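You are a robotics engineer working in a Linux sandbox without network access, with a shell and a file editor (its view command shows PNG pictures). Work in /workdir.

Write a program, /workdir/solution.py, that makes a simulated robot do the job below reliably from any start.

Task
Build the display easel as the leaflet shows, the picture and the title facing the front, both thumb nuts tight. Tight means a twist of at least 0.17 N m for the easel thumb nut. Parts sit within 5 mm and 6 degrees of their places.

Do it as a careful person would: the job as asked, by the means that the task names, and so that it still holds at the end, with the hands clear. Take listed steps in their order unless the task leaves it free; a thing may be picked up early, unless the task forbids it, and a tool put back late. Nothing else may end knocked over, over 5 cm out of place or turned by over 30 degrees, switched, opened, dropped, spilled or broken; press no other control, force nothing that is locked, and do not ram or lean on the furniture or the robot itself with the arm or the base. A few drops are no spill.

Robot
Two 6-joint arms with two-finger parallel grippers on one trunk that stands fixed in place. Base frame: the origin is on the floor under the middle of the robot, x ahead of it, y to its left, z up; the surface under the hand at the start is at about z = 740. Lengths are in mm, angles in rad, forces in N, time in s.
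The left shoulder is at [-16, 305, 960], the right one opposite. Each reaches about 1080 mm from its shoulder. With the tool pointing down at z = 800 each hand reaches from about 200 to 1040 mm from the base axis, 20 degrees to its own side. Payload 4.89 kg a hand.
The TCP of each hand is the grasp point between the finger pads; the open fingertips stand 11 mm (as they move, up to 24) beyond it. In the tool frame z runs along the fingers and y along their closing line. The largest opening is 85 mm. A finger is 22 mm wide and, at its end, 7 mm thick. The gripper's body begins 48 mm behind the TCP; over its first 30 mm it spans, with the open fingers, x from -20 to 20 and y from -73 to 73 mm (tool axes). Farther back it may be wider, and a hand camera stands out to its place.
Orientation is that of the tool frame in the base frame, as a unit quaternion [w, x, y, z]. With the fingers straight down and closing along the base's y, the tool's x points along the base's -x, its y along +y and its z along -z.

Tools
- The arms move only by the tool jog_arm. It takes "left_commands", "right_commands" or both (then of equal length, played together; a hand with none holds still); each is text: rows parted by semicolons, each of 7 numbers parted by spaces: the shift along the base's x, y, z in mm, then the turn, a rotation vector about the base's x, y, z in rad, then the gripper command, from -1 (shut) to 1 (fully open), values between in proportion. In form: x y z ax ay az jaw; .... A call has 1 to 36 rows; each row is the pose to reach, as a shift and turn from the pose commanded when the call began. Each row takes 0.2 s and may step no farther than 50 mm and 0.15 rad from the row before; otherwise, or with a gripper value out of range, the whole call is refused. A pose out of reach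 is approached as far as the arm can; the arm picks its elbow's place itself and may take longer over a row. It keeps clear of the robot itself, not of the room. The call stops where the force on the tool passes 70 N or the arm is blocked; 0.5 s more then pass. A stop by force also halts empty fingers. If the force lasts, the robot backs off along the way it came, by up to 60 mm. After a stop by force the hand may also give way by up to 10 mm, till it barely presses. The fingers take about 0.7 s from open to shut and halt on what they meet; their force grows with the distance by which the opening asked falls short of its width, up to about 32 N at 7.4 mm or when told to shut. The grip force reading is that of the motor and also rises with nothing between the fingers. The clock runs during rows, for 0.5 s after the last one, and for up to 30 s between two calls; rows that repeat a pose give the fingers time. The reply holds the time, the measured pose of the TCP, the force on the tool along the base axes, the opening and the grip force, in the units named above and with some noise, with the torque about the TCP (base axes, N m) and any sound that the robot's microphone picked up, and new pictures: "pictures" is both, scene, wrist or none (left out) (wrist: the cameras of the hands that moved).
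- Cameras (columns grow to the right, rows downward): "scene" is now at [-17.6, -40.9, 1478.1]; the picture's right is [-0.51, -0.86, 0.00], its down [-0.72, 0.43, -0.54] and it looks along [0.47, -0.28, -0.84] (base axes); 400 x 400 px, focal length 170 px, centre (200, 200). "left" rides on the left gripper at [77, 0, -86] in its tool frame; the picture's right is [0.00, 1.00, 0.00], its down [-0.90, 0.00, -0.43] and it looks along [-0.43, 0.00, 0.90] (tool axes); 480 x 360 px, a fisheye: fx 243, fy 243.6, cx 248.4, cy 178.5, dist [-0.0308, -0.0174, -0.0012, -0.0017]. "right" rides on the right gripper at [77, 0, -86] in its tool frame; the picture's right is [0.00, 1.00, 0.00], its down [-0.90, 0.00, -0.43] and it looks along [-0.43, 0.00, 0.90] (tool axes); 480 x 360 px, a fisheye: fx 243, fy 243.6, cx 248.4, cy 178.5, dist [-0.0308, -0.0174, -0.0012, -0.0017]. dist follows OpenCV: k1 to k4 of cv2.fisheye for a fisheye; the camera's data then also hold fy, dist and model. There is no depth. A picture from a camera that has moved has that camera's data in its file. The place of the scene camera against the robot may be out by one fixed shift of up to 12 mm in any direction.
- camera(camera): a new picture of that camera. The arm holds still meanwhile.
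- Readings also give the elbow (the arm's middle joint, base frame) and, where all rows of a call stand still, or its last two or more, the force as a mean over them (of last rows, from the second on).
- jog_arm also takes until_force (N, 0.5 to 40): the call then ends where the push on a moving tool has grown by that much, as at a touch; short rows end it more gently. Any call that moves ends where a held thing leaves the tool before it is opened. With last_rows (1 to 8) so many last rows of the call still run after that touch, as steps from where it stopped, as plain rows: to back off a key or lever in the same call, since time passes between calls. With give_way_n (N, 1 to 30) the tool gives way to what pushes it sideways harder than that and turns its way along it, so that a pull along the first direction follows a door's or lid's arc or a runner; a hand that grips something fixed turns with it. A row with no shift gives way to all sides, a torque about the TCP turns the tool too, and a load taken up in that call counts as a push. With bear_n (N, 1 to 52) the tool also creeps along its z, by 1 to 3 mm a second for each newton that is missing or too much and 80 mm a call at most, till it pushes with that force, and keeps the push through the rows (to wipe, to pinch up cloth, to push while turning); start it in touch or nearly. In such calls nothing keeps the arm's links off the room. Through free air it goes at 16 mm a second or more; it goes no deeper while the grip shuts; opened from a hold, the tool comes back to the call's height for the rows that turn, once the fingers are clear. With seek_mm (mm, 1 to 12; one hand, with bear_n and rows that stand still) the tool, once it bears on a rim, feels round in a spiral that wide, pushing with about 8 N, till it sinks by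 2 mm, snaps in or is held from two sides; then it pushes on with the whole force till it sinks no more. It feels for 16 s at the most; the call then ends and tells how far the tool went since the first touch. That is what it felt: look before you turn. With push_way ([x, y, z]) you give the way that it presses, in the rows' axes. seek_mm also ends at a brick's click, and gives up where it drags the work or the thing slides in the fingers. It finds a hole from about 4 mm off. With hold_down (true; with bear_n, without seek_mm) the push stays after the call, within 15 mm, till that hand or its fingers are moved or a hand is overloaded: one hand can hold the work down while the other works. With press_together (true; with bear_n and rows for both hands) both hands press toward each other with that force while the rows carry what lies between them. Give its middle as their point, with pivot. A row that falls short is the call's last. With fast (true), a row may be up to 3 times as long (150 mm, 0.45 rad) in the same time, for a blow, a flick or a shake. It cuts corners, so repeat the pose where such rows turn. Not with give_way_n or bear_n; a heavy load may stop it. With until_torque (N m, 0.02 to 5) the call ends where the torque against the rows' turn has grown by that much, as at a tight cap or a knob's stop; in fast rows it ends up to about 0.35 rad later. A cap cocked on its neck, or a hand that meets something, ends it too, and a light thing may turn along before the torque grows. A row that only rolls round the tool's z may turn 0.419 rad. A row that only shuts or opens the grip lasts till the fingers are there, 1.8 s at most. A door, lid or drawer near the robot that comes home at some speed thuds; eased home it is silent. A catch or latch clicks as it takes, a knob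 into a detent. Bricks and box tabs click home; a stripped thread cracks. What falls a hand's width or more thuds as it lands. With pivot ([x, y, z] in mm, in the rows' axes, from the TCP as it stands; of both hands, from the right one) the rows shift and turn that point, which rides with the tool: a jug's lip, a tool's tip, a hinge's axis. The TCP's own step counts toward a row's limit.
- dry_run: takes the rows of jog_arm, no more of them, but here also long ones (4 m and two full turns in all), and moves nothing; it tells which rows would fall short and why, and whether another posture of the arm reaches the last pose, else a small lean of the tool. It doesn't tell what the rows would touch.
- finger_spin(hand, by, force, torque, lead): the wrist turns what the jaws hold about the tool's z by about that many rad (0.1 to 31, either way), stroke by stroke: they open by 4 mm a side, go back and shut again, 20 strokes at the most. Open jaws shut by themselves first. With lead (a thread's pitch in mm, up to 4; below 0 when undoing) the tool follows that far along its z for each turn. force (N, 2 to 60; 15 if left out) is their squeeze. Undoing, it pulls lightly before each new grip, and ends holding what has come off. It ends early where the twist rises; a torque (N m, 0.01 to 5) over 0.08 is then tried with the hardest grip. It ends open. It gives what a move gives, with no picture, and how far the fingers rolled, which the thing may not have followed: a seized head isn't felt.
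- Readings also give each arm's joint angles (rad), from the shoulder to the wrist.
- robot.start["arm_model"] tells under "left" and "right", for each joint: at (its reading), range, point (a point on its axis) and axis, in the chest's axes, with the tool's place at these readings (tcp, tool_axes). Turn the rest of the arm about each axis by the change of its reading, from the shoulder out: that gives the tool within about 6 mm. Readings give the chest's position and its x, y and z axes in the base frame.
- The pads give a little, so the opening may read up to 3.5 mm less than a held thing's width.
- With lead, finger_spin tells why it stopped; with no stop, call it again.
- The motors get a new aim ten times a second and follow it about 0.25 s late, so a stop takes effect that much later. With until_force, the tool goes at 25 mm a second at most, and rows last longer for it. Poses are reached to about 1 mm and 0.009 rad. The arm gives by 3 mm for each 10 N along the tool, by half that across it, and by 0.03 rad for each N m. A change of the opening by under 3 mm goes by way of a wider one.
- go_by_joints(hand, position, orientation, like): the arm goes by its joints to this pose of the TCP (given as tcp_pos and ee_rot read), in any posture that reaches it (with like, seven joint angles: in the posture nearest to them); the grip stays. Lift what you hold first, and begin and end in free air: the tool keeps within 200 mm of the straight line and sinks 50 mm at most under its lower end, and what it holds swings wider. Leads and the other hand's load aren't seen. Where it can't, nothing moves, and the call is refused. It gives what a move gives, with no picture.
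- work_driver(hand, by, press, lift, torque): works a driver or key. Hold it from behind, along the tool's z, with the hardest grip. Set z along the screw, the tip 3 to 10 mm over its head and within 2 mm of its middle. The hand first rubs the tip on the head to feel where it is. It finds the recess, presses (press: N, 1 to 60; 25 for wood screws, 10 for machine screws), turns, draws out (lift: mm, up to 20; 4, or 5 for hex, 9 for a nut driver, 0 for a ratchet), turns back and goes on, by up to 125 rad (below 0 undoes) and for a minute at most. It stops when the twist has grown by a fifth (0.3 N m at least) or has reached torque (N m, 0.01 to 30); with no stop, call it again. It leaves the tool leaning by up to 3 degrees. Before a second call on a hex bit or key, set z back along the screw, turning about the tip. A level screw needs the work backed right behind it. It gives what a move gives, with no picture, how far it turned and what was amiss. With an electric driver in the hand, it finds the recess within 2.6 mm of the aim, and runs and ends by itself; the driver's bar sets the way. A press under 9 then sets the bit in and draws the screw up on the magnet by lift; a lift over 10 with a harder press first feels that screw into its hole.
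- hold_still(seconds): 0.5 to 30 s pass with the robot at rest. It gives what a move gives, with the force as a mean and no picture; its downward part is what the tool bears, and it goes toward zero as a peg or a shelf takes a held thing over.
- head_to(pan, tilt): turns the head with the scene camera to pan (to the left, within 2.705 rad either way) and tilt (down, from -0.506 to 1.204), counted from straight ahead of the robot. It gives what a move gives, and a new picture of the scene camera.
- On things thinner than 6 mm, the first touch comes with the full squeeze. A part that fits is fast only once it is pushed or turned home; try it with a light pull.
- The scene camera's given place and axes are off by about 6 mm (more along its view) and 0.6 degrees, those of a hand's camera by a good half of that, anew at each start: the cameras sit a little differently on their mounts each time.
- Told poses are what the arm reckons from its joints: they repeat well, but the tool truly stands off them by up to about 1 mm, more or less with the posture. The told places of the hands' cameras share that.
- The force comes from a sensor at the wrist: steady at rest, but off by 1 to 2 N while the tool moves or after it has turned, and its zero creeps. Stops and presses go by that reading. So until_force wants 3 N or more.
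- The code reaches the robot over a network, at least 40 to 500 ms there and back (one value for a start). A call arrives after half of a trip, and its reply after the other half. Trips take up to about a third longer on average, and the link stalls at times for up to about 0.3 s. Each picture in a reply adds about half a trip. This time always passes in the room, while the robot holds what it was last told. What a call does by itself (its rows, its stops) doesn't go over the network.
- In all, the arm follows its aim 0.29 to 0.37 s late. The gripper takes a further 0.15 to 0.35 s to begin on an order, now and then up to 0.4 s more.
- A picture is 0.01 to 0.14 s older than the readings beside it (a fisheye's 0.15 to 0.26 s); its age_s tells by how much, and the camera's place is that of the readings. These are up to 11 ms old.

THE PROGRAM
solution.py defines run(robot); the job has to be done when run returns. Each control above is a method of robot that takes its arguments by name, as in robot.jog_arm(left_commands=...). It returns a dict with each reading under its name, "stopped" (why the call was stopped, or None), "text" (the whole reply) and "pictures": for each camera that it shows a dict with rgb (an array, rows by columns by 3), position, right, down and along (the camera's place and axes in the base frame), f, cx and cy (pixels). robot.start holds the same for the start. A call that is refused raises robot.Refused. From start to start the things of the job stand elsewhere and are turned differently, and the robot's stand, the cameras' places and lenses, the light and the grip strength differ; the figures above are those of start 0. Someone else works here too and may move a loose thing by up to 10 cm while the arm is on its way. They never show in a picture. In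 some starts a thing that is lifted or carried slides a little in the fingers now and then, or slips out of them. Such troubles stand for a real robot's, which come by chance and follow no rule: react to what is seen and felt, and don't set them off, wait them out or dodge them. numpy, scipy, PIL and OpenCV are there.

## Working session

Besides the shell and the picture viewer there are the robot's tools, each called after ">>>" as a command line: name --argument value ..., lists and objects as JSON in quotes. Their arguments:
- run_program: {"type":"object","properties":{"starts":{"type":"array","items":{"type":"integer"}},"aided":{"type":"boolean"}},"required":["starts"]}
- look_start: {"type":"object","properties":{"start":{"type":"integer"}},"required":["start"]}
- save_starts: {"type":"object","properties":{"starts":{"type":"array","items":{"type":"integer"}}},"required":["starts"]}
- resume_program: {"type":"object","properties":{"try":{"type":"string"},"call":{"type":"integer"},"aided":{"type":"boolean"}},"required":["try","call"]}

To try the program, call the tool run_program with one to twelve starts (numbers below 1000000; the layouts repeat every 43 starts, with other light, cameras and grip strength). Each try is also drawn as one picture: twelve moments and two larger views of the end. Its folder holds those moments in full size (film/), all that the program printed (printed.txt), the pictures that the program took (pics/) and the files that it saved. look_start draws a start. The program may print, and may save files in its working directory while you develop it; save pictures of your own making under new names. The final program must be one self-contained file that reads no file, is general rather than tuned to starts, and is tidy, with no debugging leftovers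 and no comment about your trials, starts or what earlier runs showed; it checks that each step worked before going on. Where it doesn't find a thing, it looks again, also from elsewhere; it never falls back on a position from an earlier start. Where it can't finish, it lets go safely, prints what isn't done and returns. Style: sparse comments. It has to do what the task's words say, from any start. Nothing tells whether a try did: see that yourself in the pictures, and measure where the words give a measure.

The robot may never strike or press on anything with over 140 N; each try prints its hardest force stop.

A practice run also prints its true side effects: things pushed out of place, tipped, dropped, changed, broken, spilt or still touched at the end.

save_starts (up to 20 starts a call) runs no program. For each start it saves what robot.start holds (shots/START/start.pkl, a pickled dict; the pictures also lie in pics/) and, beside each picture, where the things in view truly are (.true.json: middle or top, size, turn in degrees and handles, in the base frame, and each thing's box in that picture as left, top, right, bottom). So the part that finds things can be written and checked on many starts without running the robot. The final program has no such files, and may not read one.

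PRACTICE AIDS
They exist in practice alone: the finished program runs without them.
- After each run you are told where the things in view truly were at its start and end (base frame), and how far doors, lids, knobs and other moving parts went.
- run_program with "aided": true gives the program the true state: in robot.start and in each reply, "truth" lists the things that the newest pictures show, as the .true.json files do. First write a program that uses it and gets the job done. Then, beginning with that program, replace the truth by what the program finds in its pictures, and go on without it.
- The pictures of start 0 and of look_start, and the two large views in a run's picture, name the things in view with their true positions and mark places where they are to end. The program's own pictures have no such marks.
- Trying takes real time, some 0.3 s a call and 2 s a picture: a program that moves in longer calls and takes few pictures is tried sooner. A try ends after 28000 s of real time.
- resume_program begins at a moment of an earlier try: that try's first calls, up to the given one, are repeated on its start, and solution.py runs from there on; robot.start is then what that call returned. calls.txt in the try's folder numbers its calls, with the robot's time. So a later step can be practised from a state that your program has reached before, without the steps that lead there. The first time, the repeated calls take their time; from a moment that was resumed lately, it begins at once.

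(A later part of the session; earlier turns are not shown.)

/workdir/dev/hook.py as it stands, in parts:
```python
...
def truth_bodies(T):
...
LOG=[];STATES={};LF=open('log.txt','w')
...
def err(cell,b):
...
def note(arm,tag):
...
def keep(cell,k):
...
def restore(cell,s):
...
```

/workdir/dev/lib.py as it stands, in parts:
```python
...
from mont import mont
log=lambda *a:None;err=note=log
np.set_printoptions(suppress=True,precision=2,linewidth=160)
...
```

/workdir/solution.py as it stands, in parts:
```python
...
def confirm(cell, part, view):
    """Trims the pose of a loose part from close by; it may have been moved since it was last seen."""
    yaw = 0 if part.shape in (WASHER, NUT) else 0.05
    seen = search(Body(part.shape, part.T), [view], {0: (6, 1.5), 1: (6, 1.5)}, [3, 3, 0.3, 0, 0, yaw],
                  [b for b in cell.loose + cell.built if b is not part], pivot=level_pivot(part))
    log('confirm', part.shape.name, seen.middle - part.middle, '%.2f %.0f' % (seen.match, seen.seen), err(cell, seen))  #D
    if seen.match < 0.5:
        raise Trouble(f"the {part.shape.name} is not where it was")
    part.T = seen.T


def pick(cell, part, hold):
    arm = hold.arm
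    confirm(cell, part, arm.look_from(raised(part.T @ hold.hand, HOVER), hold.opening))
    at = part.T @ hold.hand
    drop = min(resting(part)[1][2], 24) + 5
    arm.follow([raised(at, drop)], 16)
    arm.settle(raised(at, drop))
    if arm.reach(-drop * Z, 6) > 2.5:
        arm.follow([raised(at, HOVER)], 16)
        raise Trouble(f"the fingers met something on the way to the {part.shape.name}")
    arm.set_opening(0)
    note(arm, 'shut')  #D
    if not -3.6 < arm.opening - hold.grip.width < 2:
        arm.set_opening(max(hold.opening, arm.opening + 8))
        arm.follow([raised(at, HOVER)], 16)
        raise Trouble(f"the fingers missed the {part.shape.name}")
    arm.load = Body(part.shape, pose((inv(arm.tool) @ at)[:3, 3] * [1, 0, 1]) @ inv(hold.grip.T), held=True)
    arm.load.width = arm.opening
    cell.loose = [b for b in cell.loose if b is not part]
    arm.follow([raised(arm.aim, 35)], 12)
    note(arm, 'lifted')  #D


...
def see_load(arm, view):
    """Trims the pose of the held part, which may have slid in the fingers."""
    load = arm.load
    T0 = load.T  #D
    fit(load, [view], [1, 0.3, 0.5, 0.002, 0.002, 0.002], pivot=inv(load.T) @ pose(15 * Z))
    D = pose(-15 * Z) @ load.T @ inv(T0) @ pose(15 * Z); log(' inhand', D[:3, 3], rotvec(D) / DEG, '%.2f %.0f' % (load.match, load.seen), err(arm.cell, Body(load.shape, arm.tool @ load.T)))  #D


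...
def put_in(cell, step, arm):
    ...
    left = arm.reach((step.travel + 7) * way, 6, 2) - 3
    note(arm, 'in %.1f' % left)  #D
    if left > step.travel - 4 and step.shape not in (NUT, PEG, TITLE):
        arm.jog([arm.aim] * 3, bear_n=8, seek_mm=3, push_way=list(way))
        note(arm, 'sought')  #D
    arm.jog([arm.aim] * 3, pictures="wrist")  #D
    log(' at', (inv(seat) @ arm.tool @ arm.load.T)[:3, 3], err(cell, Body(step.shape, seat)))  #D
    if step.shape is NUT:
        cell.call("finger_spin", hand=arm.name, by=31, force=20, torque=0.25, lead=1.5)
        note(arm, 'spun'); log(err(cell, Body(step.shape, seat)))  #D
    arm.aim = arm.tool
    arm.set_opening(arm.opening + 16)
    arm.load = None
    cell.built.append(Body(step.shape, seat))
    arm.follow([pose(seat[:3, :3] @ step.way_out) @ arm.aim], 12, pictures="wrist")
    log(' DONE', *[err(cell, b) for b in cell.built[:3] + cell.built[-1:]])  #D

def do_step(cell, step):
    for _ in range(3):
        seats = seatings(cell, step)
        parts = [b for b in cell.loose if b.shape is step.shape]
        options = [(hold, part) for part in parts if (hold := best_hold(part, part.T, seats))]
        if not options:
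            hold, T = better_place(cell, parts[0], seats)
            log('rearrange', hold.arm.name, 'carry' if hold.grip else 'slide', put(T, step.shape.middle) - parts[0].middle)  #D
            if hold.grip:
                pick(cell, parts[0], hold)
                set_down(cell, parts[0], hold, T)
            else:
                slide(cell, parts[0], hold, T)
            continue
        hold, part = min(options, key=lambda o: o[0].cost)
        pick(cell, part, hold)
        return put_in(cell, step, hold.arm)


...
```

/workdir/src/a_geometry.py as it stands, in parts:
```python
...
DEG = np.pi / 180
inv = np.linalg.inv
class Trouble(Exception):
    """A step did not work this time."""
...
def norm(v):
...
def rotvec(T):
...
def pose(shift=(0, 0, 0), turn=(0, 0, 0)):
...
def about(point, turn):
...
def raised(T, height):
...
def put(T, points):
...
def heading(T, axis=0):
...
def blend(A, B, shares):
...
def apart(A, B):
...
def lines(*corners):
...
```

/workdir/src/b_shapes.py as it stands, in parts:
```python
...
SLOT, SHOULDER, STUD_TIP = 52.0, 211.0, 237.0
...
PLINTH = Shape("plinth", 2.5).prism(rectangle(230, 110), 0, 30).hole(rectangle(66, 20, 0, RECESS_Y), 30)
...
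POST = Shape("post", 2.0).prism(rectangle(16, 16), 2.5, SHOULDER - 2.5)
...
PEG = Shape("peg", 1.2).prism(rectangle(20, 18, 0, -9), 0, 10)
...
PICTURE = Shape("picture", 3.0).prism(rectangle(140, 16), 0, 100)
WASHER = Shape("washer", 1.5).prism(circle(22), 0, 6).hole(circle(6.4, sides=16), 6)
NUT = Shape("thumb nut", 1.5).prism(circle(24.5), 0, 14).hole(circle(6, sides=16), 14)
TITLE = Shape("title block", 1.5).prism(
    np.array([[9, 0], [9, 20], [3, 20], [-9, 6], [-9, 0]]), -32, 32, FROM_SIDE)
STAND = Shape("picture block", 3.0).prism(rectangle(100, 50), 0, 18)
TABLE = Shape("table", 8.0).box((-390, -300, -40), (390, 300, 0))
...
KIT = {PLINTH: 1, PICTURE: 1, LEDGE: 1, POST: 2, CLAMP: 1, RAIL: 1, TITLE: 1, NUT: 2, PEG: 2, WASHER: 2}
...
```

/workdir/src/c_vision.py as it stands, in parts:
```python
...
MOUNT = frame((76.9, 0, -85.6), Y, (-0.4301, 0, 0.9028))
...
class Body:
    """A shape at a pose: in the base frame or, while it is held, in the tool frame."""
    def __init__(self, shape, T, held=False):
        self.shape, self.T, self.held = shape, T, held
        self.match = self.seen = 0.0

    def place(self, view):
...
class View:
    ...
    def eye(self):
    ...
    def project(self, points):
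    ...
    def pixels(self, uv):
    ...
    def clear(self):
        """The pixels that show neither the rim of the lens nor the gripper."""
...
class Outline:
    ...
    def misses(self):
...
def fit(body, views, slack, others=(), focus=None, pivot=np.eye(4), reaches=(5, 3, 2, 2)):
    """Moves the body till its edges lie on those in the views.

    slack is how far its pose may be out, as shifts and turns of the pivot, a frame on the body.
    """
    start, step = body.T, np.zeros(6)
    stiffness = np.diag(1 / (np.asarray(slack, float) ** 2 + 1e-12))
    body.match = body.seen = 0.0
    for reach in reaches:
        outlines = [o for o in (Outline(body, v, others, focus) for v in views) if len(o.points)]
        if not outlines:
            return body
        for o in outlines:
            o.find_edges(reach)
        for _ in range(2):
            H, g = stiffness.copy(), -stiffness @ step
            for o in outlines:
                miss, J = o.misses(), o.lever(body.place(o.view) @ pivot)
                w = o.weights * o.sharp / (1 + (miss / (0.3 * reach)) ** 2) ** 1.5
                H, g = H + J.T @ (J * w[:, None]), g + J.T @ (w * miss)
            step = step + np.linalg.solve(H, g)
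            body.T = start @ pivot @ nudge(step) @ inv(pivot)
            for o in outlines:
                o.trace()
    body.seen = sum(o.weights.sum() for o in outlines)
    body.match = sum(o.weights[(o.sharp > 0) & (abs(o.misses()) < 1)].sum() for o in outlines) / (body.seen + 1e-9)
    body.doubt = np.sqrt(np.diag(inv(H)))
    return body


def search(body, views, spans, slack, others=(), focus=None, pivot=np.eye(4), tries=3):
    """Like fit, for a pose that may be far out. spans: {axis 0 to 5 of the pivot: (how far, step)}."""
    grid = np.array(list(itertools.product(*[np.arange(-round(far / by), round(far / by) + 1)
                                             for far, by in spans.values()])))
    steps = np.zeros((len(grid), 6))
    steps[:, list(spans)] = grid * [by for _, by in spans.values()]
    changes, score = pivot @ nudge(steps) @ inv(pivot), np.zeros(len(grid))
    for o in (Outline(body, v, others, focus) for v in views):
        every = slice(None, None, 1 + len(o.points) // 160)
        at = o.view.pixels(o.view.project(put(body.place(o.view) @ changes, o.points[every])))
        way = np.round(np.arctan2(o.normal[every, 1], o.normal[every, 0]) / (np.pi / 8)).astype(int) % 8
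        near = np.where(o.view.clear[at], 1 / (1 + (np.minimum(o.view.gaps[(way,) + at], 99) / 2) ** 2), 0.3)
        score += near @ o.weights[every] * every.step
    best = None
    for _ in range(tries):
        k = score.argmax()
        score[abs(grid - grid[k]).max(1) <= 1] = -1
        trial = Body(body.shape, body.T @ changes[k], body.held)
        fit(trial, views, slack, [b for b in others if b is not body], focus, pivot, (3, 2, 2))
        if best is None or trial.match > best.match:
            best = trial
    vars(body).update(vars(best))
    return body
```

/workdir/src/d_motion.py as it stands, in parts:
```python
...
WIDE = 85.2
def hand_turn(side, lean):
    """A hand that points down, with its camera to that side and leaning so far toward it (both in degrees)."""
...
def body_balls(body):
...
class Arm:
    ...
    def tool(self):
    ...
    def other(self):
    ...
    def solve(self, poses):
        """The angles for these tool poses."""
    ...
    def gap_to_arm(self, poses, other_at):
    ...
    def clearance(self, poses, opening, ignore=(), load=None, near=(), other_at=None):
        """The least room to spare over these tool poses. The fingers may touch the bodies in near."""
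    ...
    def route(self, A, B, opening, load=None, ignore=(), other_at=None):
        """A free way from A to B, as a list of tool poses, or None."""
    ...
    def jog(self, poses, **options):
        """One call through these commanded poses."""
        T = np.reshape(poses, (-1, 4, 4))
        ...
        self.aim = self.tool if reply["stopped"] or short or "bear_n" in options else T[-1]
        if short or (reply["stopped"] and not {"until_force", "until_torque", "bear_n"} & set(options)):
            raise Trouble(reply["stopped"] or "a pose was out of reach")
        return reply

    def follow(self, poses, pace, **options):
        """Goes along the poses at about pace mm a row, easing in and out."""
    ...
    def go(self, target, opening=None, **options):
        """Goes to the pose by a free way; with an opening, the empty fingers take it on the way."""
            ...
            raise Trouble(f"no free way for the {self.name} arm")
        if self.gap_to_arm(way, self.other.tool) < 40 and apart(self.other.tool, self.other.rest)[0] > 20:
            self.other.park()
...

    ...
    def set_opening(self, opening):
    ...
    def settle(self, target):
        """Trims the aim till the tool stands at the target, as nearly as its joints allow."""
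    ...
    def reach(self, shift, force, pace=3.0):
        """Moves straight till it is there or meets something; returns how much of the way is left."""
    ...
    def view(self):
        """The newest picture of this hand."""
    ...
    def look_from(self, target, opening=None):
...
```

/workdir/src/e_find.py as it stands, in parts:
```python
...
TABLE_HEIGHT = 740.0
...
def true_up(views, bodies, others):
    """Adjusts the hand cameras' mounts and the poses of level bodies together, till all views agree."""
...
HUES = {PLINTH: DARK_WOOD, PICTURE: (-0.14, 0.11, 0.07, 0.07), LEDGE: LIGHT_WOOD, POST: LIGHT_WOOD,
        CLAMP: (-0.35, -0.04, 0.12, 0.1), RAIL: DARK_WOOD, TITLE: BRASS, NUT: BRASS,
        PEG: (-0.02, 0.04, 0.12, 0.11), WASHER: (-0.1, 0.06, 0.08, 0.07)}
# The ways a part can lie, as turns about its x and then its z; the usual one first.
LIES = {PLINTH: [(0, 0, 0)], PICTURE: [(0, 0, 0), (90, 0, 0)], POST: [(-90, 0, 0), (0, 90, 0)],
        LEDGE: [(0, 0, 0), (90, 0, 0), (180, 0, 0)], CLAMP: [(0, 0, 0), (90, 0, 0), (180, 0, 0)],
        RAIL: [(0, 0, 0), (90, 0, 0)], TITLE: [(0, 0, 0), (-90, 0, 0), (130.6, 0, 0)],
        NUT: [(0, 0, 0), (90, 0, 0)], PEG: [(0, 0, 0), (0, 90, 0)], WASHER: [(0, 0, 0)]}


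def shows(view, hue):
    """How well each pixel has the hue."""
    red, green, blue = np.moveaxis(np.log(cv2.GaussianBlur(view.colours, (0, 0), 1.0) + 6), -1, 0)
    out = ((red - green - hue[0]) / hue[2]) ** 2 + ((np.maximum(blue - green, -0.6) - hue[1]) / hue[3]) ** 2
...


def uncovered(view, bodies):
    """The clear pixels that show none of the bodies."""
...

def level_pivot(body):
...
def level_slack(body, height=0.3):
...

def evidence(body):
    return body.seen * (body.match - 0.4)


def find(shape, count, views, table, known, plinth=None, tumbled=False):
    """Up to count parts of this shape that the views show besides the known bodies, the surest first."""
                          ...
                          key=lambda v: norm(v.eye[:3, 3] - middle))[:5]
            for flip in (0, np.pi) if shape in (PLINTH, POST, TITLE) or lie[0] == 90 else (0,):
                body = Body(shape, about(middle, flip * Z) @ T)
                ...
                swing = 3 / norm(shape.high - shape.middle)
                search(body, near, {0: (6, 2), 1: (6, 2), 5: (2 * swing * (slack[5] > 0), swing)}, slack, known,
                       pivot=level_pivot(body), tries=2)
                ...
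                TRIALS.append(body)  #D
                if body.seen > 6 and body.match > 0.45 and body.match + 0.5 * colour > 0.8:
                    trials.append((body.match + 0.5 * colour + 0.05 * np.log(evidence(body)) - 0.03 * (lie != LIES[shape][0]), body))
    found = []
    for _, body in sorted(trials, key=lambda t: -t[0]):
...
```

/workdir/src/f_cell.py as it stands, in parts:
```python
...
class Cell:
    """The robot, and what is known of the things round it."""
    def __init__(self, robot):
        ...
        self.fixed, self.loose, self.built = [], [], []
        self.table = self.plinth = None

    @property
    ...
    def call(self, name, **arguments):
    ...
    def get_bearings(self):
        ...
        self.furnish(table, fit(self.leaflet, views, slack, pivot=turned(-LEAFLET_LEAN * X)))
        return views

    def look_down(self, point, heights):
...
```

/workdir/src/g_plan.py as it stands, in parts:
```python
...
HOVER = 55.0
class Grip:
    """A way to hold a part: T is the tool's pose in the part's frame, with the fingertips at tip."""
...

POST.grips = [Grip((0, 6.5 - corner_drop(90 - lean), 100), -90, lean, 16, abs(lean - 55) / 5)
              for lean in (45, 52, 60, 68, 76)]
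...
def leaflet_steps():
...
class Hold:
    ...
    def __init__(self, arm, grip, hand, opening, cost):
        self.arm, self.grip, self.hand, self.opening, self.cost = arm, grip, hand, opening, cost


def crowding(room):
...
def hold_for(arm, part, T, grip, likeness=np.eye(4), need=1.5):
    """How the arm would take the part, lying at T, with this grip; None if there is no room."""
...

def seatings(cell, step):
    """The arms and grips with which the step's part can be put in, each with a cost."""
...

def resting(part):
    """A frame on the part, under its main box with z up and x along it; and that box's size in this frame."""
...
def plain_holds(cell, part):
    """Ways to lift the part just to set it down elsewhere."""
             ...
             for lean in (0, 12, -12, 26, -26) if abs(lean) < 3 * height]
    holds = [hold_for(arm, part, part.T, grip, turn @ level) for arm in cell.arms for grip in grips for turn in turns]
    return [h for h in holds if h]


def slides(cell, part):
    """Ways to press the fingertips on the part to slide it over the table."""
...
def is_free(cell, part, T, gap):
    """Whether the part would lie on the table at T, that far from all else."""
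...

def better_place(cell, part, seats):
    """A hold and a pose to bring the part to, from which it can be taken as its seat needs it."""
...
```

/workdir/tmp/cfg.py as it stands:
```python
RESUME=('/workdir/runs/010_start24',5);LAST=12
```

```bash
cd /workdir && python3 - <<'E'
p='src/c_vision.py';s=open(p).read()
s=s.replace("    body.doubt = np.sqrt(np.diag(inv(H)))\n","    body.quality = sum((o.weights * np.sqrt(o.sharp) / (1 + (o.misses() / 0.8) ** 2)).sum()\n                       for o in outlines) / (body.seen + 1e-9)\n")
s=s.replace("self.match = self.seen = 0.0","self.match = self.seen = self.quality = 0.0").replace("body.match = body.seen = 0.0","body.match = body.seen = body.quality = 0.0").replace("trial.match > best.match","trial.quality > best.quality")
open(p,'w').write(s)

p='src/e_find.py';s=open(p).read()
s=s.replace('''                if body.seen > 6 and body.match > 0.45 and body.match + 0.5 * colour > 0.8:
                    trials.append((body.match + 0.5 * colour + 0.05 * np.log(evidence(body)) - 0.03 * (lie != LIES[shape][0]), body))
''','''                if body.seen > 6 and body.match > 0.42 and body.match + 0.5 * colour > 0.72:
                    usual = lie == LIES[shape][0]
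                    trials.append((body.quality + 0.5 * colour + 0.05 * np.log(body.seen) + 0.03 * usual, body))
''').replace('''def evidence(body):
    return body.seen * (body.match - 0.4)


''','').replace("as turns about its x and then its z;","as turns in degrees;")
s=s.replace("search(body, near, {0: (6, 2), 1: (6, 2), 5:","search(body, near, {0: (10, 2), 1: (10, 2), 5:")
open(p,'w').write(s)

p='src/d_motion.py';s=open(p).read()
s=s.replace('''        if short or (reply''','''        if self.load and self.opening < self.load.width - 5:
            raise Trouble(f"the {self.load.shape.name} slipped out")
        if short or (reply''')
s=s.replace('''        if self.gap_to_arm(way, self.other.tool) < 40 and apart''','''        if self.gap_to_arm(way, self.other.tool) < 25 and apart''')
open(p,'w').write(s)

p='src/f_cell.py';s=open(p).read()
i=s.index("        return views\n")
s=s[:i]+'''        self.take_stock(views)
        true_up(views, [b for b in self.loose + self.built if b.shape is not STAND], self.loose + self.built)
        self.take_stock(views)

    def look_at(self, point, distances, leans=(0, 15, 30), front=None):
        """A picture of the point, as nearly from the first distance and lean as an arm can take it, or None."""
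        options = []
        front = heading(self.table.T if front is None else front) / DEG - 90
        for arm, far, lean, side in itertools.product(self.arms, distances, leans, (0, 30, -30, 60, -60, 90, -90)):
            T = pose(point) @ hand_turn(front + side, lean) @ pose(-MOUNT[:3, 3] - far * Z)
            cost = apart(arm.tool, T)[0] / 5 + abs(side) + 4 * abs(lean - leans[0]) + abs(far - distances[0])
            options.append((cost + 150 * bool(arm.load), arm, T, arm.opening if arm.load else WIDE))
        for _, arm, T, opening in sorted(options, key=lambda o: o[0]):
            if arm.clearance(T, opening, load=arm.load) > 15 and arm.route(arm.tool, T, opening, arm.load) is not None:
                return arm.look_from(T, None if arm.load else WIDE)
        return None

    def overview(self):
        spots = (220, -50), (220, -230), (-20, -230), (-20, -50), (-250, -50), (-250, -230)
        self.surveys += 1
        shift = (0, 0, 0) if self.surveys % 2 else (25, 70, -40)
        views = [self.look_at(put(self.table.T, np.add((x, y, 0), shift)), (320, 380, 440)) for x, y in spots]
        return [v for v in views if v]

    def take_stock(self, views):
        """Finds every part that is neither built in nor held."""
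        if len(self.built) < 2:
            self.built = find(PLINTH, 1, views, self.table, [self.leaflet]) or self.built
            self.plinth = self.built[0] if self.built else None
        used = self.built + [arm.load for arm in self.arms if arm.load]
        self.loose = [b for b in self.loose if b.shape is STAND]
        for shape, count in KIT.items():
            count -= sum(b.shape is shape for b in used)
            known = [self.leaflet] + used + (self.loose if shape is not PICTURE else [])
            if count > 0:
                for part in find(shape, count, views, self.table, known, self.plinth, shape in self.fallen):
                    self.add(part)
        log('stock', stock(self))  #D

    def add(self, part):
        if part.shape is PICTURE and part.T[2, 2] > 0.9:
            self.loose = [b for b in self.loose if b.shape is not STAND] + [Body(STAND, part.T @ pose(-6 * Z))]
        self.loose.append(part)

    def see_easel(self, views):
        """Moves all that is built to where the views show the plinth; tells whether they did."""
        others = self.built[1:] + self.loose + [arm.load for arm in self.arms if arm.load and arm.camera is views[-1].camera]
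        seen = search(Body(PLINTH, self.plinth.T), views, {0: (4, 2), 1: (4, 2)}, [2, 2, 0.5, 0, 0, 0.01], others)
        log(' plinth', (inv(self.plinth.T) @ seen.T)[:3, 3], '%.2f %.2f %.0f' % (heading(seen.T) / DEG, seen.match, seen.seen), err(self, seen))  #D
        if seen.seen > 40 and seen.match < 0.35:
            seen = next(iter(find(PLINTH, 1, views, self.table, [self.leaflet] + others[len(self.built) - 1:])), seen)
        if seen.seen > 40 and seen.match > 0.45:
            change = seen.T @ inv(self.plinth.T)
            for body in self.built:
                body.T = change @ body.T
        return seen.seen <= 40 or seen.match > 0.3
'''
s=s.replace("        self.table = self.plinth = None\n","        self.table = self.leaflet = self.plinth = None\n        self.fallen, self.surveys = set(), 0\n")
open(p,'w').write(s)

p='src/g_plan.py';s=open(p).read()
i=s.index("def seatings");j=s.index("def resting")
s=s[:i]+'''def stroke_room(arm, step, plinth, grip_pose, width):
    start, end, out = (plinth @ pose(shift) @ step.seat @ grip_pose
                       for shift in (-(step.travel + 35) * step.way, 0 * Z, step.way_out))
    return arm.clearance(lines(start, end, out), width + 16, ignore=arm.cell.built)


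def seatings(cell, step, plinth):
    """The arms and grips with which the step's part can be put in, each with a cost."""
    for arm, grip in itertools.product(cell.arms, step.shape.grips):
        room = stroke_room(arm, step, plinth, grip.T, grip.width)
        if room > 3:
            yield arm, grip, crowding(room) + abs(arm.solve(plinth @ step.seat @ grip.T)[0, 5])


def direct_holds(part, T, seats, need=1.5):
    """The holds on the part, lying at T, that suit one of the seatings."""
    for (arm, grip, cost), likeness in itertools.product(seats, part.shape.likenesses):
        hold = hold_for(arm, part, T, grip, likeness, need)
        if hold:
            hold.cost += cost + norm(arm.tool[:3, 3] - T[:3, 3]) / 200
            yield hold


'''+s[j:]
s=s.replace('''    holds = [hold_for(arm, part, part.T, grip, turn @ level)''','''    if part.shape is PLINTH:
        level, grips = np.eye(4), PLINTH.grips
    holds = [hold_for(arm, part, part.T, grip, turn @ level)''').replace("    return [h for h in holds if h]\n","    return [h for h in holds if h and h.grip.width < WIDE - 3]\n")
s=s.replace('''POST.grips =''','''PLINTH.grips = [Grip((0, 14.5, 26.8), side, 0, 81) for side in (0, 180)]
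POST.grips =''')
i=s.index("def better_place")
s=s[:i]+'''def better_place(cell, part, suits):
    """A hold, and the nearest pose that suits to which it can bring the part; or None."""
    holds = []
    for group in (plain_holds(cell, part), slides(cell, part) if part.shape is not PLINTH else []):
        for arm in cell.arms:
            holds += sorted((h for h in group if h.arm is arm), key=lambda h: h.cost)[:5]
    holds.sort(key=lambda h: h.cost)
    sink = put(part.T, part.shape.corners)[:, 2].min() - TABLE_HEIGHT
    moves = np.array(list(itertools.product(range(-600, 601, 25), range(-425, 426, 25),
                                            range(-180, 180, 60 if part.shape in (WASHER, NUT) else 20))))
    moves = moves[(abs(moves[:, :2] + put(inv(cell.table.T), part.middle)[:2]) < TABLE.high[:2] - 40).all(1)]
    effort = norm(moves[:, :2]) + abs(moves[:, 2]) * (0.8 if norm(part.shape.high) > 90 else 0.3)
    for x, y, yaw in moves[effort.argsort()[:2500]] if holds else ():
        T = pose(cell.table.T[:3, :3] @ (x, y, -sink * (sink > 4))) @ about(part.middle, yaw * DEG * Z) @ part.T
        if not is_free(cell, part, T, 4 if part.shape is PLINTH else 10):
            continue
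        can_slide = abs(yaw) < 50 and sink < 4 and not holds[-1].grip and is_free(cell, part, lines(part.T, T), 0)
        if (holds[0].grip or can_slide) and suits(T):
            for hold in (h for h in holds if h.grip or can_slide):
                at = T @ hold.hand
                poses = [at, raised(at, HOVER)] if hold.grip else lines(part.T @ hold.hand, at, raised(at, HOVER))
                if hold.arm.clearance(poses, hold.opening, ignore=[part], near=[cell.table]) > 2.5:
                    return hold, T
    return None
'''
open(p,'w').write(s)
E
cat > src/h_work.py <<'E'

# ---------------------------------------------------------------- handling

def confirm(cell, part, view):
    """Trims the pose of a loose part from close by; it may have been moved since it was last seen."""
    shape, others = part.shape, [b for b in cell.loose + cell.built if b is not part]
    middle = put(part.T, np.mean(shape.boxes[0], 0))
    trials = [Body(shape, about(middle, flip * Z) @ part.T) for flip in ((0, np.pi) if shape in LOPSIDED else (0,))]
    for trial in trials:
        search(trial, [view], {0: (6, 1.5), 1: (6, 1.5)}, level_slack(part), others, pivot=level_pivot(trial))
    seen = trials[-1] if trials[-1].quality > trials[0].quality + 0.04 else trials[0]
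    log('confirm', shape.name, seen.middle - part.middle, '%.2f %.0f q' % (seen.match, seen.seen), *['%.2f' % t.quality for t in trials], err(cell, seen))  #D
    if seen.match > 0.5 and has_hue(seen, view):
        part.T = seen.T
        if seen is trials[0]:
            return
    else:
        known = [cell.leaflet] + [b for b in others if b.shape is not STAND or shape is not PICTURE]
        found = find(shape, 1, [view], cell.table, known, None if shape is PLINTH else cell.plinth, shape in cell.fallen)
        if shape is PLINTH:
            part.T = found[0].T if found else part.T
        else:
            cell.loose.remove(part)
            for moved in found:
                cell.add(moved)
    raise Trouble(f"the {shape.name} is not as it was")


def pick(cell, part, hold):
    arm = hold.arm
    confirm(cell, part, arm.look_from(raised(part.T @ hold.hand, HOVER), hold.opening))
    at = part.T @ hold.hand
    drop = min(resting(part)[1][2], 24) + 5
    arm.follow([raised(at, drop)], 16)
    arm.settle(raised(at, drop))
    if arm.reach(-drop * Z, 6) > 2.5:
        note(arm, 'met')  #D
        arm.follow([raised(at, HOVER)], 16)
        raise Trouble(f"the fingers met something on the way to the {part.shape.name}")
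    arm.set_opening(0)
    note(arm, 'shut')  #D
    if not -3.6 < arm.opening - hold.grip.width < 2:
        arm.set_opening(max(hold.opening, arm.opening + 8))
        arm.follow([raised(at, HOVER)], 16)
        raise Trouble(f"the fingers missed the {part.shape.name}")
    arm.load = Body(part.shape, pose((inv(arm.tool) @ at)[:3, 3] * [1, 0, 1]) @ inv(hold.held), held=True)
    arm.load.width, arm.load.source = arm.opening, arm.tool @ arm.load.T
    (cell.built if part.shape is PLINTH else cell.loose).remove(part)
    arm.follow([raised(arm.aim, 35)], 12, pictures="wrist")
    see_load(arm, arm.view())


def let_go(arm, play, way_out, **options):
    arm.aim, arm.load = arm.tool, None
    arm.set_opening(arm.opening + play)
    arm.follow([pose(way_out) @ arm.aim], 14, **options)


def set_down(cell, arm, T, play=12):
    part = Body(arm.load.shape, T)
    see_load(arm, arm.look_from(raised(T, 35) @ inv(arm.load.T)))
    arm.follow([raised(T, 22) @ inv(arm.load.T)], 12)
    arm.reach(-23 * Z, 5, 2)
    note(arm, 'down')  #D
    if part.shape is PLINTH:
        cell.plinth, cell.built = part, [part]
    else:
        cell.add(part)
    let_go(arm, play, HOVER * Z)


def slide(cell, part, hold, T):
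    arm = hold.arm
    confirm(cell, part, arm.look_from(raised(part.T @ hold.hand, HOVER), hold.opening))
    arm.follow([raised(part.T @ hold.hand, 8)], 16)
    arm.reach(-16 * Z, 5, 1.5)
    note(arm, 'touch')  #D
    end = T @ inv(part.T) @ arm.aim
    count = int(np.clip(apart(arm.aim, end)[0] / 6, 12, 34))
    arm.jog(blend(arm.aim, end, np.r_[0, np.linspace(0, 1, count)]), bear_n=6, push_way=[0, 0, -1])
    note(arm, 'slid')  #D
    part.T = T
    arm.follow([raised(arm.aim, HOVER)], 16)
    log(err(cell, part))  #D


def rearrange(cell, part, suits):
    """Brings the part to a pose that suits, or else clears its nearest neighbour out of the way."""
    plan = better_place(cell, part, suits)
    spheres = body_balls(part)
    neighbours = [b for b in cell.loose if b is not part and b.shape not in (PICTURE, STAND)]
    neighbours.sort(key=lambda b: norm(spheres[:, :3] - b.middle).min())
    while plan is None and neighbours:
        part = neighbours.pop(0)
        plan = better_place(cell, part, lambda T: norm(spheres[:, :3] - put(T, part.shape.middle)).min() > 230)
    if plan is None:
        raise Trouble("no part can be moved to make room")
    hold, T = plan
    log('rearrange', part.shape.name, hold.arm.name, 'carry' if hold.grip else 'slide', put(T, part.shape.middle) - part.middle, rotvec(T @ inv(part.T)) / DEG)  #D
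    if hold.grip:
        pick(cell, part, hold)
        set_down(cell, hold.arm, T, hold.opening - hold.grip.width)
    else:
        slide(cell, part, hold, T)


def see_load(arm, view):
    """Trims the pose of the held part, which may have slid in the fingers."""
    load, others = arm.load, arm.cell.built[1:]
    pivot = inv(load.T) @ pose(15 * Z)
    swing = min(0.08, 2.5 / norm(load.shape.high - load.shape.middle))
    same = fit(Body(load.shape, load.T, True), [view], [0.6, 0.3, 0.5, 0.002, 0.1 * swing, 0.002], others,
               pivot=pivot, reaches=(3, 2, 2))
    turns = {} if load.shape in (WASHER, NUT) and same.match > 0.7 else {4: (0.25, swing)}
    slid = search(Body(load.shape, load.T, True), [view], {0: (9, 1.5), 2: (9, 1.5), **turns},
                  [3, 0.3, 3, 0.002, swing, 0.002], others, pivot=pivot)
    D, E = (pose(-15 * Z) @ b.T @ inv(load.T) @ pose(15 * Z) for b in (same, slid))  #D
    load.T = slid.T if slid.quality > same.quality + 0.15 and slid.match > 0.6 else same.T
    log(' inhand #%d' % len(LOG), D[:3, 3], '%.1f m%.2f q%.2f s%.0f' % (rotvec(D)[1] / DEG, same.match, same.quality, same.seen), 'SLID' if load.T is slid.T else '|', E[[0, 2], 3], '%.1f q%.2f' % (rotvec(E)[1] / DEG, slid.quality), err(arm.cell, Body(load.shape, arm.tool @ load.T)))  #D


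# ---------------------------------------------------------------- building

def post_tops(cell, views, load):
    """Trims where the posts' studs stand."""
    for post in (b for b in cell.built if b.shape is POST):
        others = [b for b in cell.built if b is not post] + [load]
        seen = search(Body(POST, post.T), views, {0: (3, 1), 1: (3, 1)}, [1, 1, 0.5, 0, 0, 0], others,
                      focus=lambda p: p[:, 2] > SHOULDER - 12)
        log(' stud', (inv(post.T) @ seen.T)[:3, 3], '%.2f %.0f' % (seen.match, seen.seen))  #D
        if seen.match > 0.55 and seen.seen > 10:
            post.T = seen.T


def see_seat(cell, step, arm, views):
    """Where the held part has to end, as the views show it."""
    if not cell.see_easel(views):
        raise Trouble("the plinth is not where it was")
    seat = cell.plinth.T @ step.seat
    if step.shape in (WASHER, NUT):
        post_tops(cell, views, arm.load)
        post = min((b for b in cell.built if b.shape is POST), key=lambda b: norm(b.middle - seat[:3, 3]))
        seat[:2, 3] = post.T[:2, 3]
    return seat


def put_in(cell, step, arm):
    def before(gap):
        return seat @ pose(-(step.travel + gap) * step.way) @ inv(arm.load.T)

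    def short():
        return ((put(seat, step.shape.corners) - put(arm.tool @ arm.load.T, step.shape.corners)) @ way).max()

    seat, views = cell.plinth.T @ step.seat, []
    for gap, aside in ((24, 60), (12, 24)) if step.shape in (WASHER, NUT) else ((32, 0), (8, 0)):
        target = before(gap) @ pose(-aside * X)
        if views and apart(arm.tool, target)[0] < 45:
            arm.follow([target], 10, pictures="wrist")
        else:
            arm.go(target, pictures="wrist")
        views.append(arm.view())
        see_load(arm, views[-1])
        old, seat = seat, see_seat(cell, step, arm, views)
        if apart(old, seat)[0] > 6:
            raise Trouble("the easel has been moved")
    way = seat[:3, :3] @ step.way
    arm.follow([before(4)], 8)
    arm.settle(before(4))
    log(' miss', arm.tool[:3, 3] - before(4)[:3, 3])  #D
    arm.reach((step.travel + 5.5) * way, 6, 2)
    note(arm, 'in %.1f' % short())  #D
    if short() > 2.5 and step.shape not in (NUT, PEG):
        arm.jog([arm.aim] * 3, bear_n=8, seek_mm=3, push_way=list(way))
        note(arm, 'sought %.1f' % short())  #D
        if short() > 2.5:
            arm.reach((short() + 1.5) * way, 5, 2)
            note(arm, 'on %.1f' % short())  #D
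    if step.shape is NUT:
        arm.jog([arm.aim] * 3, pictures="wrist")  #D
        log(err(cell, Body(step.shape, seat)))  #D
        arm.load = None
        for _ in range(2):
            cell.call("finger_spin", hand=arm.name, by=31, force=20, torque=0.25, lead=1.5)
            note(arm, 'spun'); log(err(cell, Body(step.shape, seat)))  #D
    else:
        arm.jog([arm.aim] * 2, pictures="wrist")
        see_load(arm, arm.view())
        log(' at %.1f' % short(), (inv(seat) @ arm.tool @ arm.load.T)[:3, 3], err(cell, Body(step.shape, seat)))  #D
        if short() > 3:
            arm.follow([pose((short() - step.travel - 32) * way) @ arm.aim], 10)
            raise Trouble(f"the {step.name} does not go home")
    let_go(arm, 16, seat[:3, :3] @ step.way_out, pictures="wrist")
    cell.built.append(Body(step.shape, seat))
    seen = fit(Body(step.shape, seat), [arm.view()], [2, 2, 2, 0.02, 0.02, 0.02], cell.built[:-1], pivot=pose(step.shape.middle))  #D
    log(' DONE', err(cell, cell.built[-1]), 'seen', seat[:3, :3].T @ (seen.middle - cell.built[-1].middle), rotvec(inv(seat) @ seen.T) / DEG, '%.2f %.0f' % (seen.match, seen.seen))  #D


def fetch(cell, step):
    """Takes up a part for the step, or does what has to be done before that is possible."""
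    parts = [b for b in cell.loose if b.shape is step.shape]
    if not parts:
        return cell.take_stock(cell.overview())
    seats = list(seatings(cell, step, cell.plinth.T))
    if not seats:
        raise Trouble(f"no arm reaches the place of the {step.name}")
    options = [(hold, part) for part in parts for hold in direct_holds(part, part.T, seats)]
    if options:
        hold, part = min(options, key=lambda o: o[0].cost)
        pick(cell, part, hold)
    else:
        rearrange(cell, parts[0], lambda T: any(direct_holds(parts[0], T, seats, 9)))


def recover(cell):
    for arm in cell.arms:
        if arm.load:
            cell.call("hold_still", seconds=1)
            if arm.opening < arm.load.width - 5:
                cell.fallen.add(arm.load.shape)
                arm.load = None


def do_step(cell, step):
    for _ in range(12):
        try:
            arm = next((a for a in cell.arms if a.load), None)
            if arm:
                return put_in(cell, step, arm)
            fetch(cell, step)
        except Trouble as trouble:
            print(f"{step.name}: {trouble}")
            log('TROUBLE', trouble, '#%d' % len(LOG))  #D
            recover(cell)
    raise Trouble(f"the {step.name} could not be fitted")


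def place_plinth(cell, steps):
    """Sees to it that the plinth faces the robot and that every step is within reach."""
    def suits(T):
        return T[:3, 1] @ cell.table.T[:3, 1] > 0.7 and all(any(seatings(cell, step, T)) for step in steps)

    for _ in range(8):
        try:
            if not cell.built:
                cell.take_stock(cell.overview())
                continue
            confirm(cell, cell.plinth, cell.look_at(cell.plinth.middle - 60 * cell.table.T[:3, 1], (210, 260, 320)))
            if suits(cell.plinth.T):
                return
            rearrange(cell, cell.plinth, suits)
        except Trouble as trouble:
            print(f"plinth: {trouble}")
            log('TROUBLE', trouble, '#%d' % len(LOG))  #D
            recover(cell)
    raise Trouble("the plinth could not be set up")
E
python3 - <<'E'
p='/workdir/src/g_plan.py';s=open(p).read()
s=s.replace("        self.arm, self.grip, self.hand, self.opening, self.cost = arm, grip, hand, opening, cost\n","        self.arm, self.grip, self.hand, self.opening, self.cost = arm, grip, hand, opening, cost\n        self.held = hand\n")
s=s.replace("            yield hold\n","            hold.held = grip.T\n            yield hold\n")
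open(p,'w').write(s)
p='/workdir/src/e_find.py';s=open(p).read()
s=s.replace("if shape in (PLINTH, POST, TITLE) or","if shape in LOPSIDED or").replace('''

def shows(''','''LOPSIDED = PLINTH, POST, TITLE


def shows(''').replace("WASHER: [(0, 0, 0)]}\n\nLOPSIDED","WASHER: [(0, 0, 0)]}\nLOPSIDED")
s=s.replace('''def uncovered(''','''def has_hue(body, view):
    low, high = body.shape.boxes[0]
    inside = low + (high - low) * list(itertools.product((0.25, 0.42, 0.58, 0.75), repeat=3))
    at = view.pixels(view.project(put(body.place(view), inside)))
    return (shows(view, HUES[body.shape])[at] - 0.2) @ view.clear[at] >= 0


def uncovered(''')
open(p,'w').write(s)
E
cat >> dev/hook.py <<'E'
def stock(cell):
    B=truth_bodies(cell.reading.get('truth') or []);K=cell.loose+cell.built
    ok=lambda f,b: f.shape is b.shape and norm(f.middle-b.middle)<6 and (f.shape in(WASHER,NUT,STAND) or min(apart(f.T@S,b.T)[1] for S in f.shape.likenesses)<.15)
    return len(K),'MISS',[b.shape.name for b in B if not any(ok(f,b) for f in K)],'FALSE',[(f.shape.name,f.middle) for f in K if B and not any(ok(f,b) for b in B)]
E
cat > dev/x3.py <<'E'
def run(robot):
  try:
    cell=Cell(robot);first=0
    if RESUME:
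        first=RESUME[1];restore(cell,pickle.load(open(RESUME[0]+'/log.pkl','rb'))[2][first])
    else:
        cell.get_bearings();place_plinth(cell,leaflet_steps())
    for k,step in list(enumerate(leaflet_steps()))[first:LAST+1]:
        keep(cell,k);log('==',k,step.name,'call',len(LOG));do_step(cell,step)
    keep(cell,LAST+1);log('== end call',len(LOG))
  except Trouble as e: log('GIVE UP',e);print(e)
  finally: pickle.dump((robot.start,LOG,STATES),open('log.pkl','wb'))
E
sed -i 's/err=note=log/err=note=stock=log;LOG=[]/' dev/lib.py
echo "RESUME=('/workdir/runs/012_start24',6);LAST=12" > tmp/cfg.py; dev/build.sh dev/hook.py tmp/cfg.py dev/x3.py; tail -3 runs/012*/calls.txt
```

```text
1590 solution.py
101 259.5 s jog_arm
102 261.7 s jog_arm
103 264.0 s jog_arm
```

>>> resume_program --try "012_start24" --call 97 --aided true

```text
start 24: the program ran to its end; ended at 675 s after 122 calls; force stops 0; side effects: none; picture: runs/013_start24/film.png
truly, at the start (base frame, mm): weighted easel plinth middle [619.0, -400.0, 755.0], turned -75.0 degrees; easel post middle [597.0, -240.0, 748.0], turned -91.0 degrees; tusk peg middle [481.0, -343.0, 745.0], turned -84.0 degrees; thick washer middle [396.0, -206.0, 743.0], turned 156.0 degrees; easel post middle [590.0, -192.0, 748.0], turned -84.0 degrees; tusk peg middle [391.0, -359.0, 745.0], turned 173.0 degrees; thick washer middle [400.0, -526.0, 743.0], turned -128.0 degrees; wide picture ledge middle [481.0, -608.0, 748.0], turned 2.0 degrees; display picture middle [505.0, -114.0, 796.0], turned 24.0 degrees; clamp bar middle [574.0, -670.0, 748.0], turned -3.0 degrees; head rail middle [572.0, -740.0, 746.0], turned -7.0 degrees; sloped title block middle [470.0, -413.0, 750.0],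 turned -58.0 degrees; easel thumb nut middle [403.0, -437.0, 747.0], turned 60.0 degrees; easel thumb nut middle [465.0, -535.0, 747.0], turned 95.0 degrees; grooved picture block middle [505.0, -114.0, 749.0], turned 24.0 degrees
truly, at the end (base frame, mm): weighted easel plinth middle [619.0, -400.0, 755.0], turned -75.0 degrees; easel post middle [606.0, -313.0, 864.0], turned -75.0 degrees; tusk peg middle [603.0, -313.0, 797.0], turned -75.0 degrees; thick washer middle [606.0, -313.0, 970.0], turned 172.0 degrees; easel post middle [651.0, -483.0, 864.0], turned -75.0 degrees; tusk peg middle [648.0, -483.0, 797.0], turned -75.0 degrees; wide picture ledge middle [629.0, -398.0, 810.0], turned -75.0 degrees; display picture middle [629.0, -397.0, 862.0], turned -75.0 degrees; clamp bar middle [629.0, -398.0, 914.0], turned -75.0 degrees; head rail middle [628.0, -398.0, 961.0], turned -75.0 degrees; sloped title block middle [584.0, -410.0, 776.0], turned -75.0 degrees; easel thumb nut middle [591.0, -471.0, 777.0], turned -71.0 degrees; easel thumb nut middle [372.0, -341.0, 747.0], turned -175.0 degrees; easel leaflet middle [834.0, -339.0, 873.0], turned -90.0 degrees; grooved picture block middle [505.0, -114.0, 749.0], turned 24.0 degrees
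clamp bar: the fingers missed the clamp bar
clamp bar: the clamp bar is not as it was
```

```bash
cd /workdir; cat runs/013*/log.txt | grep -v 'plinth\|shut\|inhand' | cut -c1-420 | head -90
```

```text
== 6 clamp bar call 97
confirm clamp bar [-0.3 -0.   0.1] 0.92 212 q 0.79 true[-0.6  2.   0.8] y-0 t0
TROUBLE the fingers missed the clamp bar #103
confirm clamp bar [ 6.7 -2.3  0. ] 0.09 209 q 0.08 true[20.2 56.7  0.8] y-14 t0
TROUBLE the clamp bar is not as it was #104
confirm clamp bar [-0.5  0.2 -0.1] 0.94 212 q 0.81 true[-0.1  1.4  0.3] y0 t0
 miss [0.4 0.1 0.2]
 in -0.7 #113 r [ 629.8 -398.3  930.6] w 29.9 F [0.2 0.2 2.8] M [0.1, 0.01, 0.01]
 at -0.5 [ 0.3  0.6 -0.6] true[-1.   0.4  0.9] y0 t0
 DONE true[-1.   0.4  0.9] y0 t0 seen [0.7 0.5 0.2] [-0.   0.4 -0. ] 0.98 159
== 7 head rail call 116
rearrange head rail right slide [-25.  50.   0.] [0. 0. 0.]
confirm head rail [-0.4  0.5 -0.1] 0.96 284 q 0.78 true[0.5 0.8 1. ] y1 t0
 touch #119 r [ 570.  -746.2  770.8] w 70.5 F [0.  0.  0.9] M [0.01, -0.04, 0.0] stopped in row 8 (right hand): touch
 slid #120 r [ 545.7 -697.4  770.7] w 70.5 F [ 0.7 -1.6  4.7] M [-0.08, -0.04, -0.02]
true[0.2 0.2 0.8] y1 t0
confirm head rail [ 0.4 -1.1  0. ] 0.96 183 q 0.93 true[-0.3  1.2  0.8] y1 t0
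 miss [-0.1 -0.2 -0.2]
 in -1.6 #133 r [ 628.4 -397.6  979.4] w 24.1 F [-0.1 -0.2  0.4] M [0.0, -0.01, 0.0]
 at -1.6 [-0.  -0.2 -1.9] true[-0.8 -0.3 -0.1] y0 t0
 DONE true[-0.8 -0.3 -0.1] y0 t0 seen [-0.2 -0.2 -2.2] [-0.  -0.7  0.1] 0.89 163
== 8 right washer call 136
confirm washer [-0.3  0.   0. ] 0.97 32 q 0.85 true[-0.6 -0.5  0.8] y0 t0
 stud [ 0.1 -1.   0. ] 0.66 10
 stud [ 3.  -2.2  0. ] 0.48 11
 stud [-0.2 -0.  -0. ] 0.65 26
 stud [-1.1 -1.1 -0. ] 0.64 18
 miss [-0.1  0.1  0.3]
 in -0.6 #145 r [ 650.8 -484.7  991.3] w 22.0 F [-0.5  0.2  1.1] M [-0.04, -0.09, 0.01]
 at -0.6 [-0.4 -0.3 -0.7] true[-2.   0.1 -0.1] y0 t0
 DONE true[-2.   0.1 -0.1] y0 t0 seen [-0.2 -0.5  0.5] [ 0.1 -0.   0. ] 1.00 21
== 9 left washer call 148
confirm washer [ 0.8 -0.   0. ] 0.93 32 q 0.83 true[1.7 0.1 0.8] y-0 t0
 stud [-3.  -1.9  0. ] 0.65 5
 stud [-1.2  0.  -0. ] 0.75 10
 stud [-3.  -1.9 -0. ] 0.73 11
 stud [ 0.5 -0.7  0. ] 0.72 25
 miss [0.3 0.  0.2]
 in 15.0 #162 r [ 606.8 -314.4 1006.9] w 20.3 F [-0.1 -0.5 -0.1] M [0.08, -0.01, 0.01] stopped in row 5 (right hand): touch
 sought -0.7 #163 r [ 607.2 -316.9  991.1] w 20.3 F [-0.1  0.   7.4] M [-0.06, -0.02, 0.05] the right tool went since the first touch: [0.1, -2.4, -0.4]
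 at -7.1 [ 2.7  8.5 -9.7] true[1.2 0.1 0.1] y67 t3
 DONE true[-1.7  0.8  0.1] y67 t0 seen [-0.1  0.1  1.3] [0.4 0.  0. ] 0.84 34
== 10 right thumb nut call 166
confirm thumb nut [-0.2  0.5  0. ] 0.76 53 q 0.72 true[0.7 0.7 0.8] y-0 t0
 stud [2.  3.2 0. ] 0.71 10
 stud [-0.   0.9  0. ] 0.78 5
 stud [2.4 1.2 0. ] 0.61 23
 stud [ 2.9 -0.1  0. ] 0.75 12
 miss [-0.1 -0.  -0.1]
 in 9.2 #177 r [ 649.5 -485.  1007.8] w 24.9 F [-0.3  0.   1.2] M [0.0, -0.06, 0.01] stopped in row 5 (right hand): touch
true[-0.9 -0.3 10. ] y0 t1
true[ -29.3  -53.9 -203. ] y3 t180
 spun #180 r [ 651.1 -484.6 1003.9] w 12.8 F [-0.1 -0.3  5.5] M [0.21, -0.27, 0.13] fingers rolled: 15.725 strokes: 7
true[ -29.3  -53.9 -203. ] y3 t180
 DONE true[ -29.3  -53.9 -203. ] y3 t180 seen [ 0.4  1.  -0.8] [-0. -0.  0.] 0.13 45
== 11 left thumb nut call 182
confirm thumb nut [-0.3  0.2  0. ] 0.76 53 q 0.72 true[ 1.3 -0.6  0.8] y0 t0
 stud [-3. -3. -0.] 0.00 0
 stud [-3.4 -0.3 -0. ] 0.65 9
 stud [-3. -3. -0.] 0.00 0
 stud [-3.3  1.9 -0. ] 0.44 20
 miss [-0.2  0.5  0.2]
 in 5.0 #195 r [ 604.9 -317.3 1008. ] w 23.2 F [-0.1 -0.2  1.7] M [0.01, -0.03, 0.01] stopped in row 7 (right hand): touch
true[-1.8 -4.3 11.2] y23 t7
true[ 143.6  -53.4 -202.8] y3 t180
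true[ 143.6  -53.4 -202.8] y3 t180
 DONE true[ 143.6  -53.4 -202.8] y3 t180 seen [ 0.8 -0.4 -0.1] [-0.  0. -0.] 0.15 33
== 12 title block call 200
confirm title block [-2.  -0.5 -0.1] 0.83 149 q 0.75 0.50 true[-1.9 -0.1  0.1] y-0 t0
 miss [-0.1 -0.3  0.5]
 in 5.5 #214 r [ 582.5 -411.1  794.8] w 64.1 F [-0.1 -0.2  1.1] M [-0.02, -0.05, 0.02] stopped in row 5 (right hand): touch
 sought 3.0 #215 r [ 579.7 -412.6  792.2] w 64.1 F [-0.1 -0.2  7.1] M [-0.01, -0.01, 0.01] the right tool went since the first touch: [-2.6, -1.7, -2.1] stopped in row 3 (right hand): it sank and bears again, or is held from two sides; the commanded pose is now the measured one
 on 3.0 #216 r [ 579.6 -412.6  792.2] w 64.1 F [0.2 0.2 0.5] M [-0.02, -0.03, 0.0] stopped in row 3 (right hand): touch
 at 2.7 [ 0.7 -3.2  2.6] true[-0.6 -0.7  1.4] y1 t6
 DONE true[-0.6 -0.7  0.4] y0 t0 seen [ 0.8 -0.9  1.1] [-1. -0. -0.] 0.90 117
== end call 219
```

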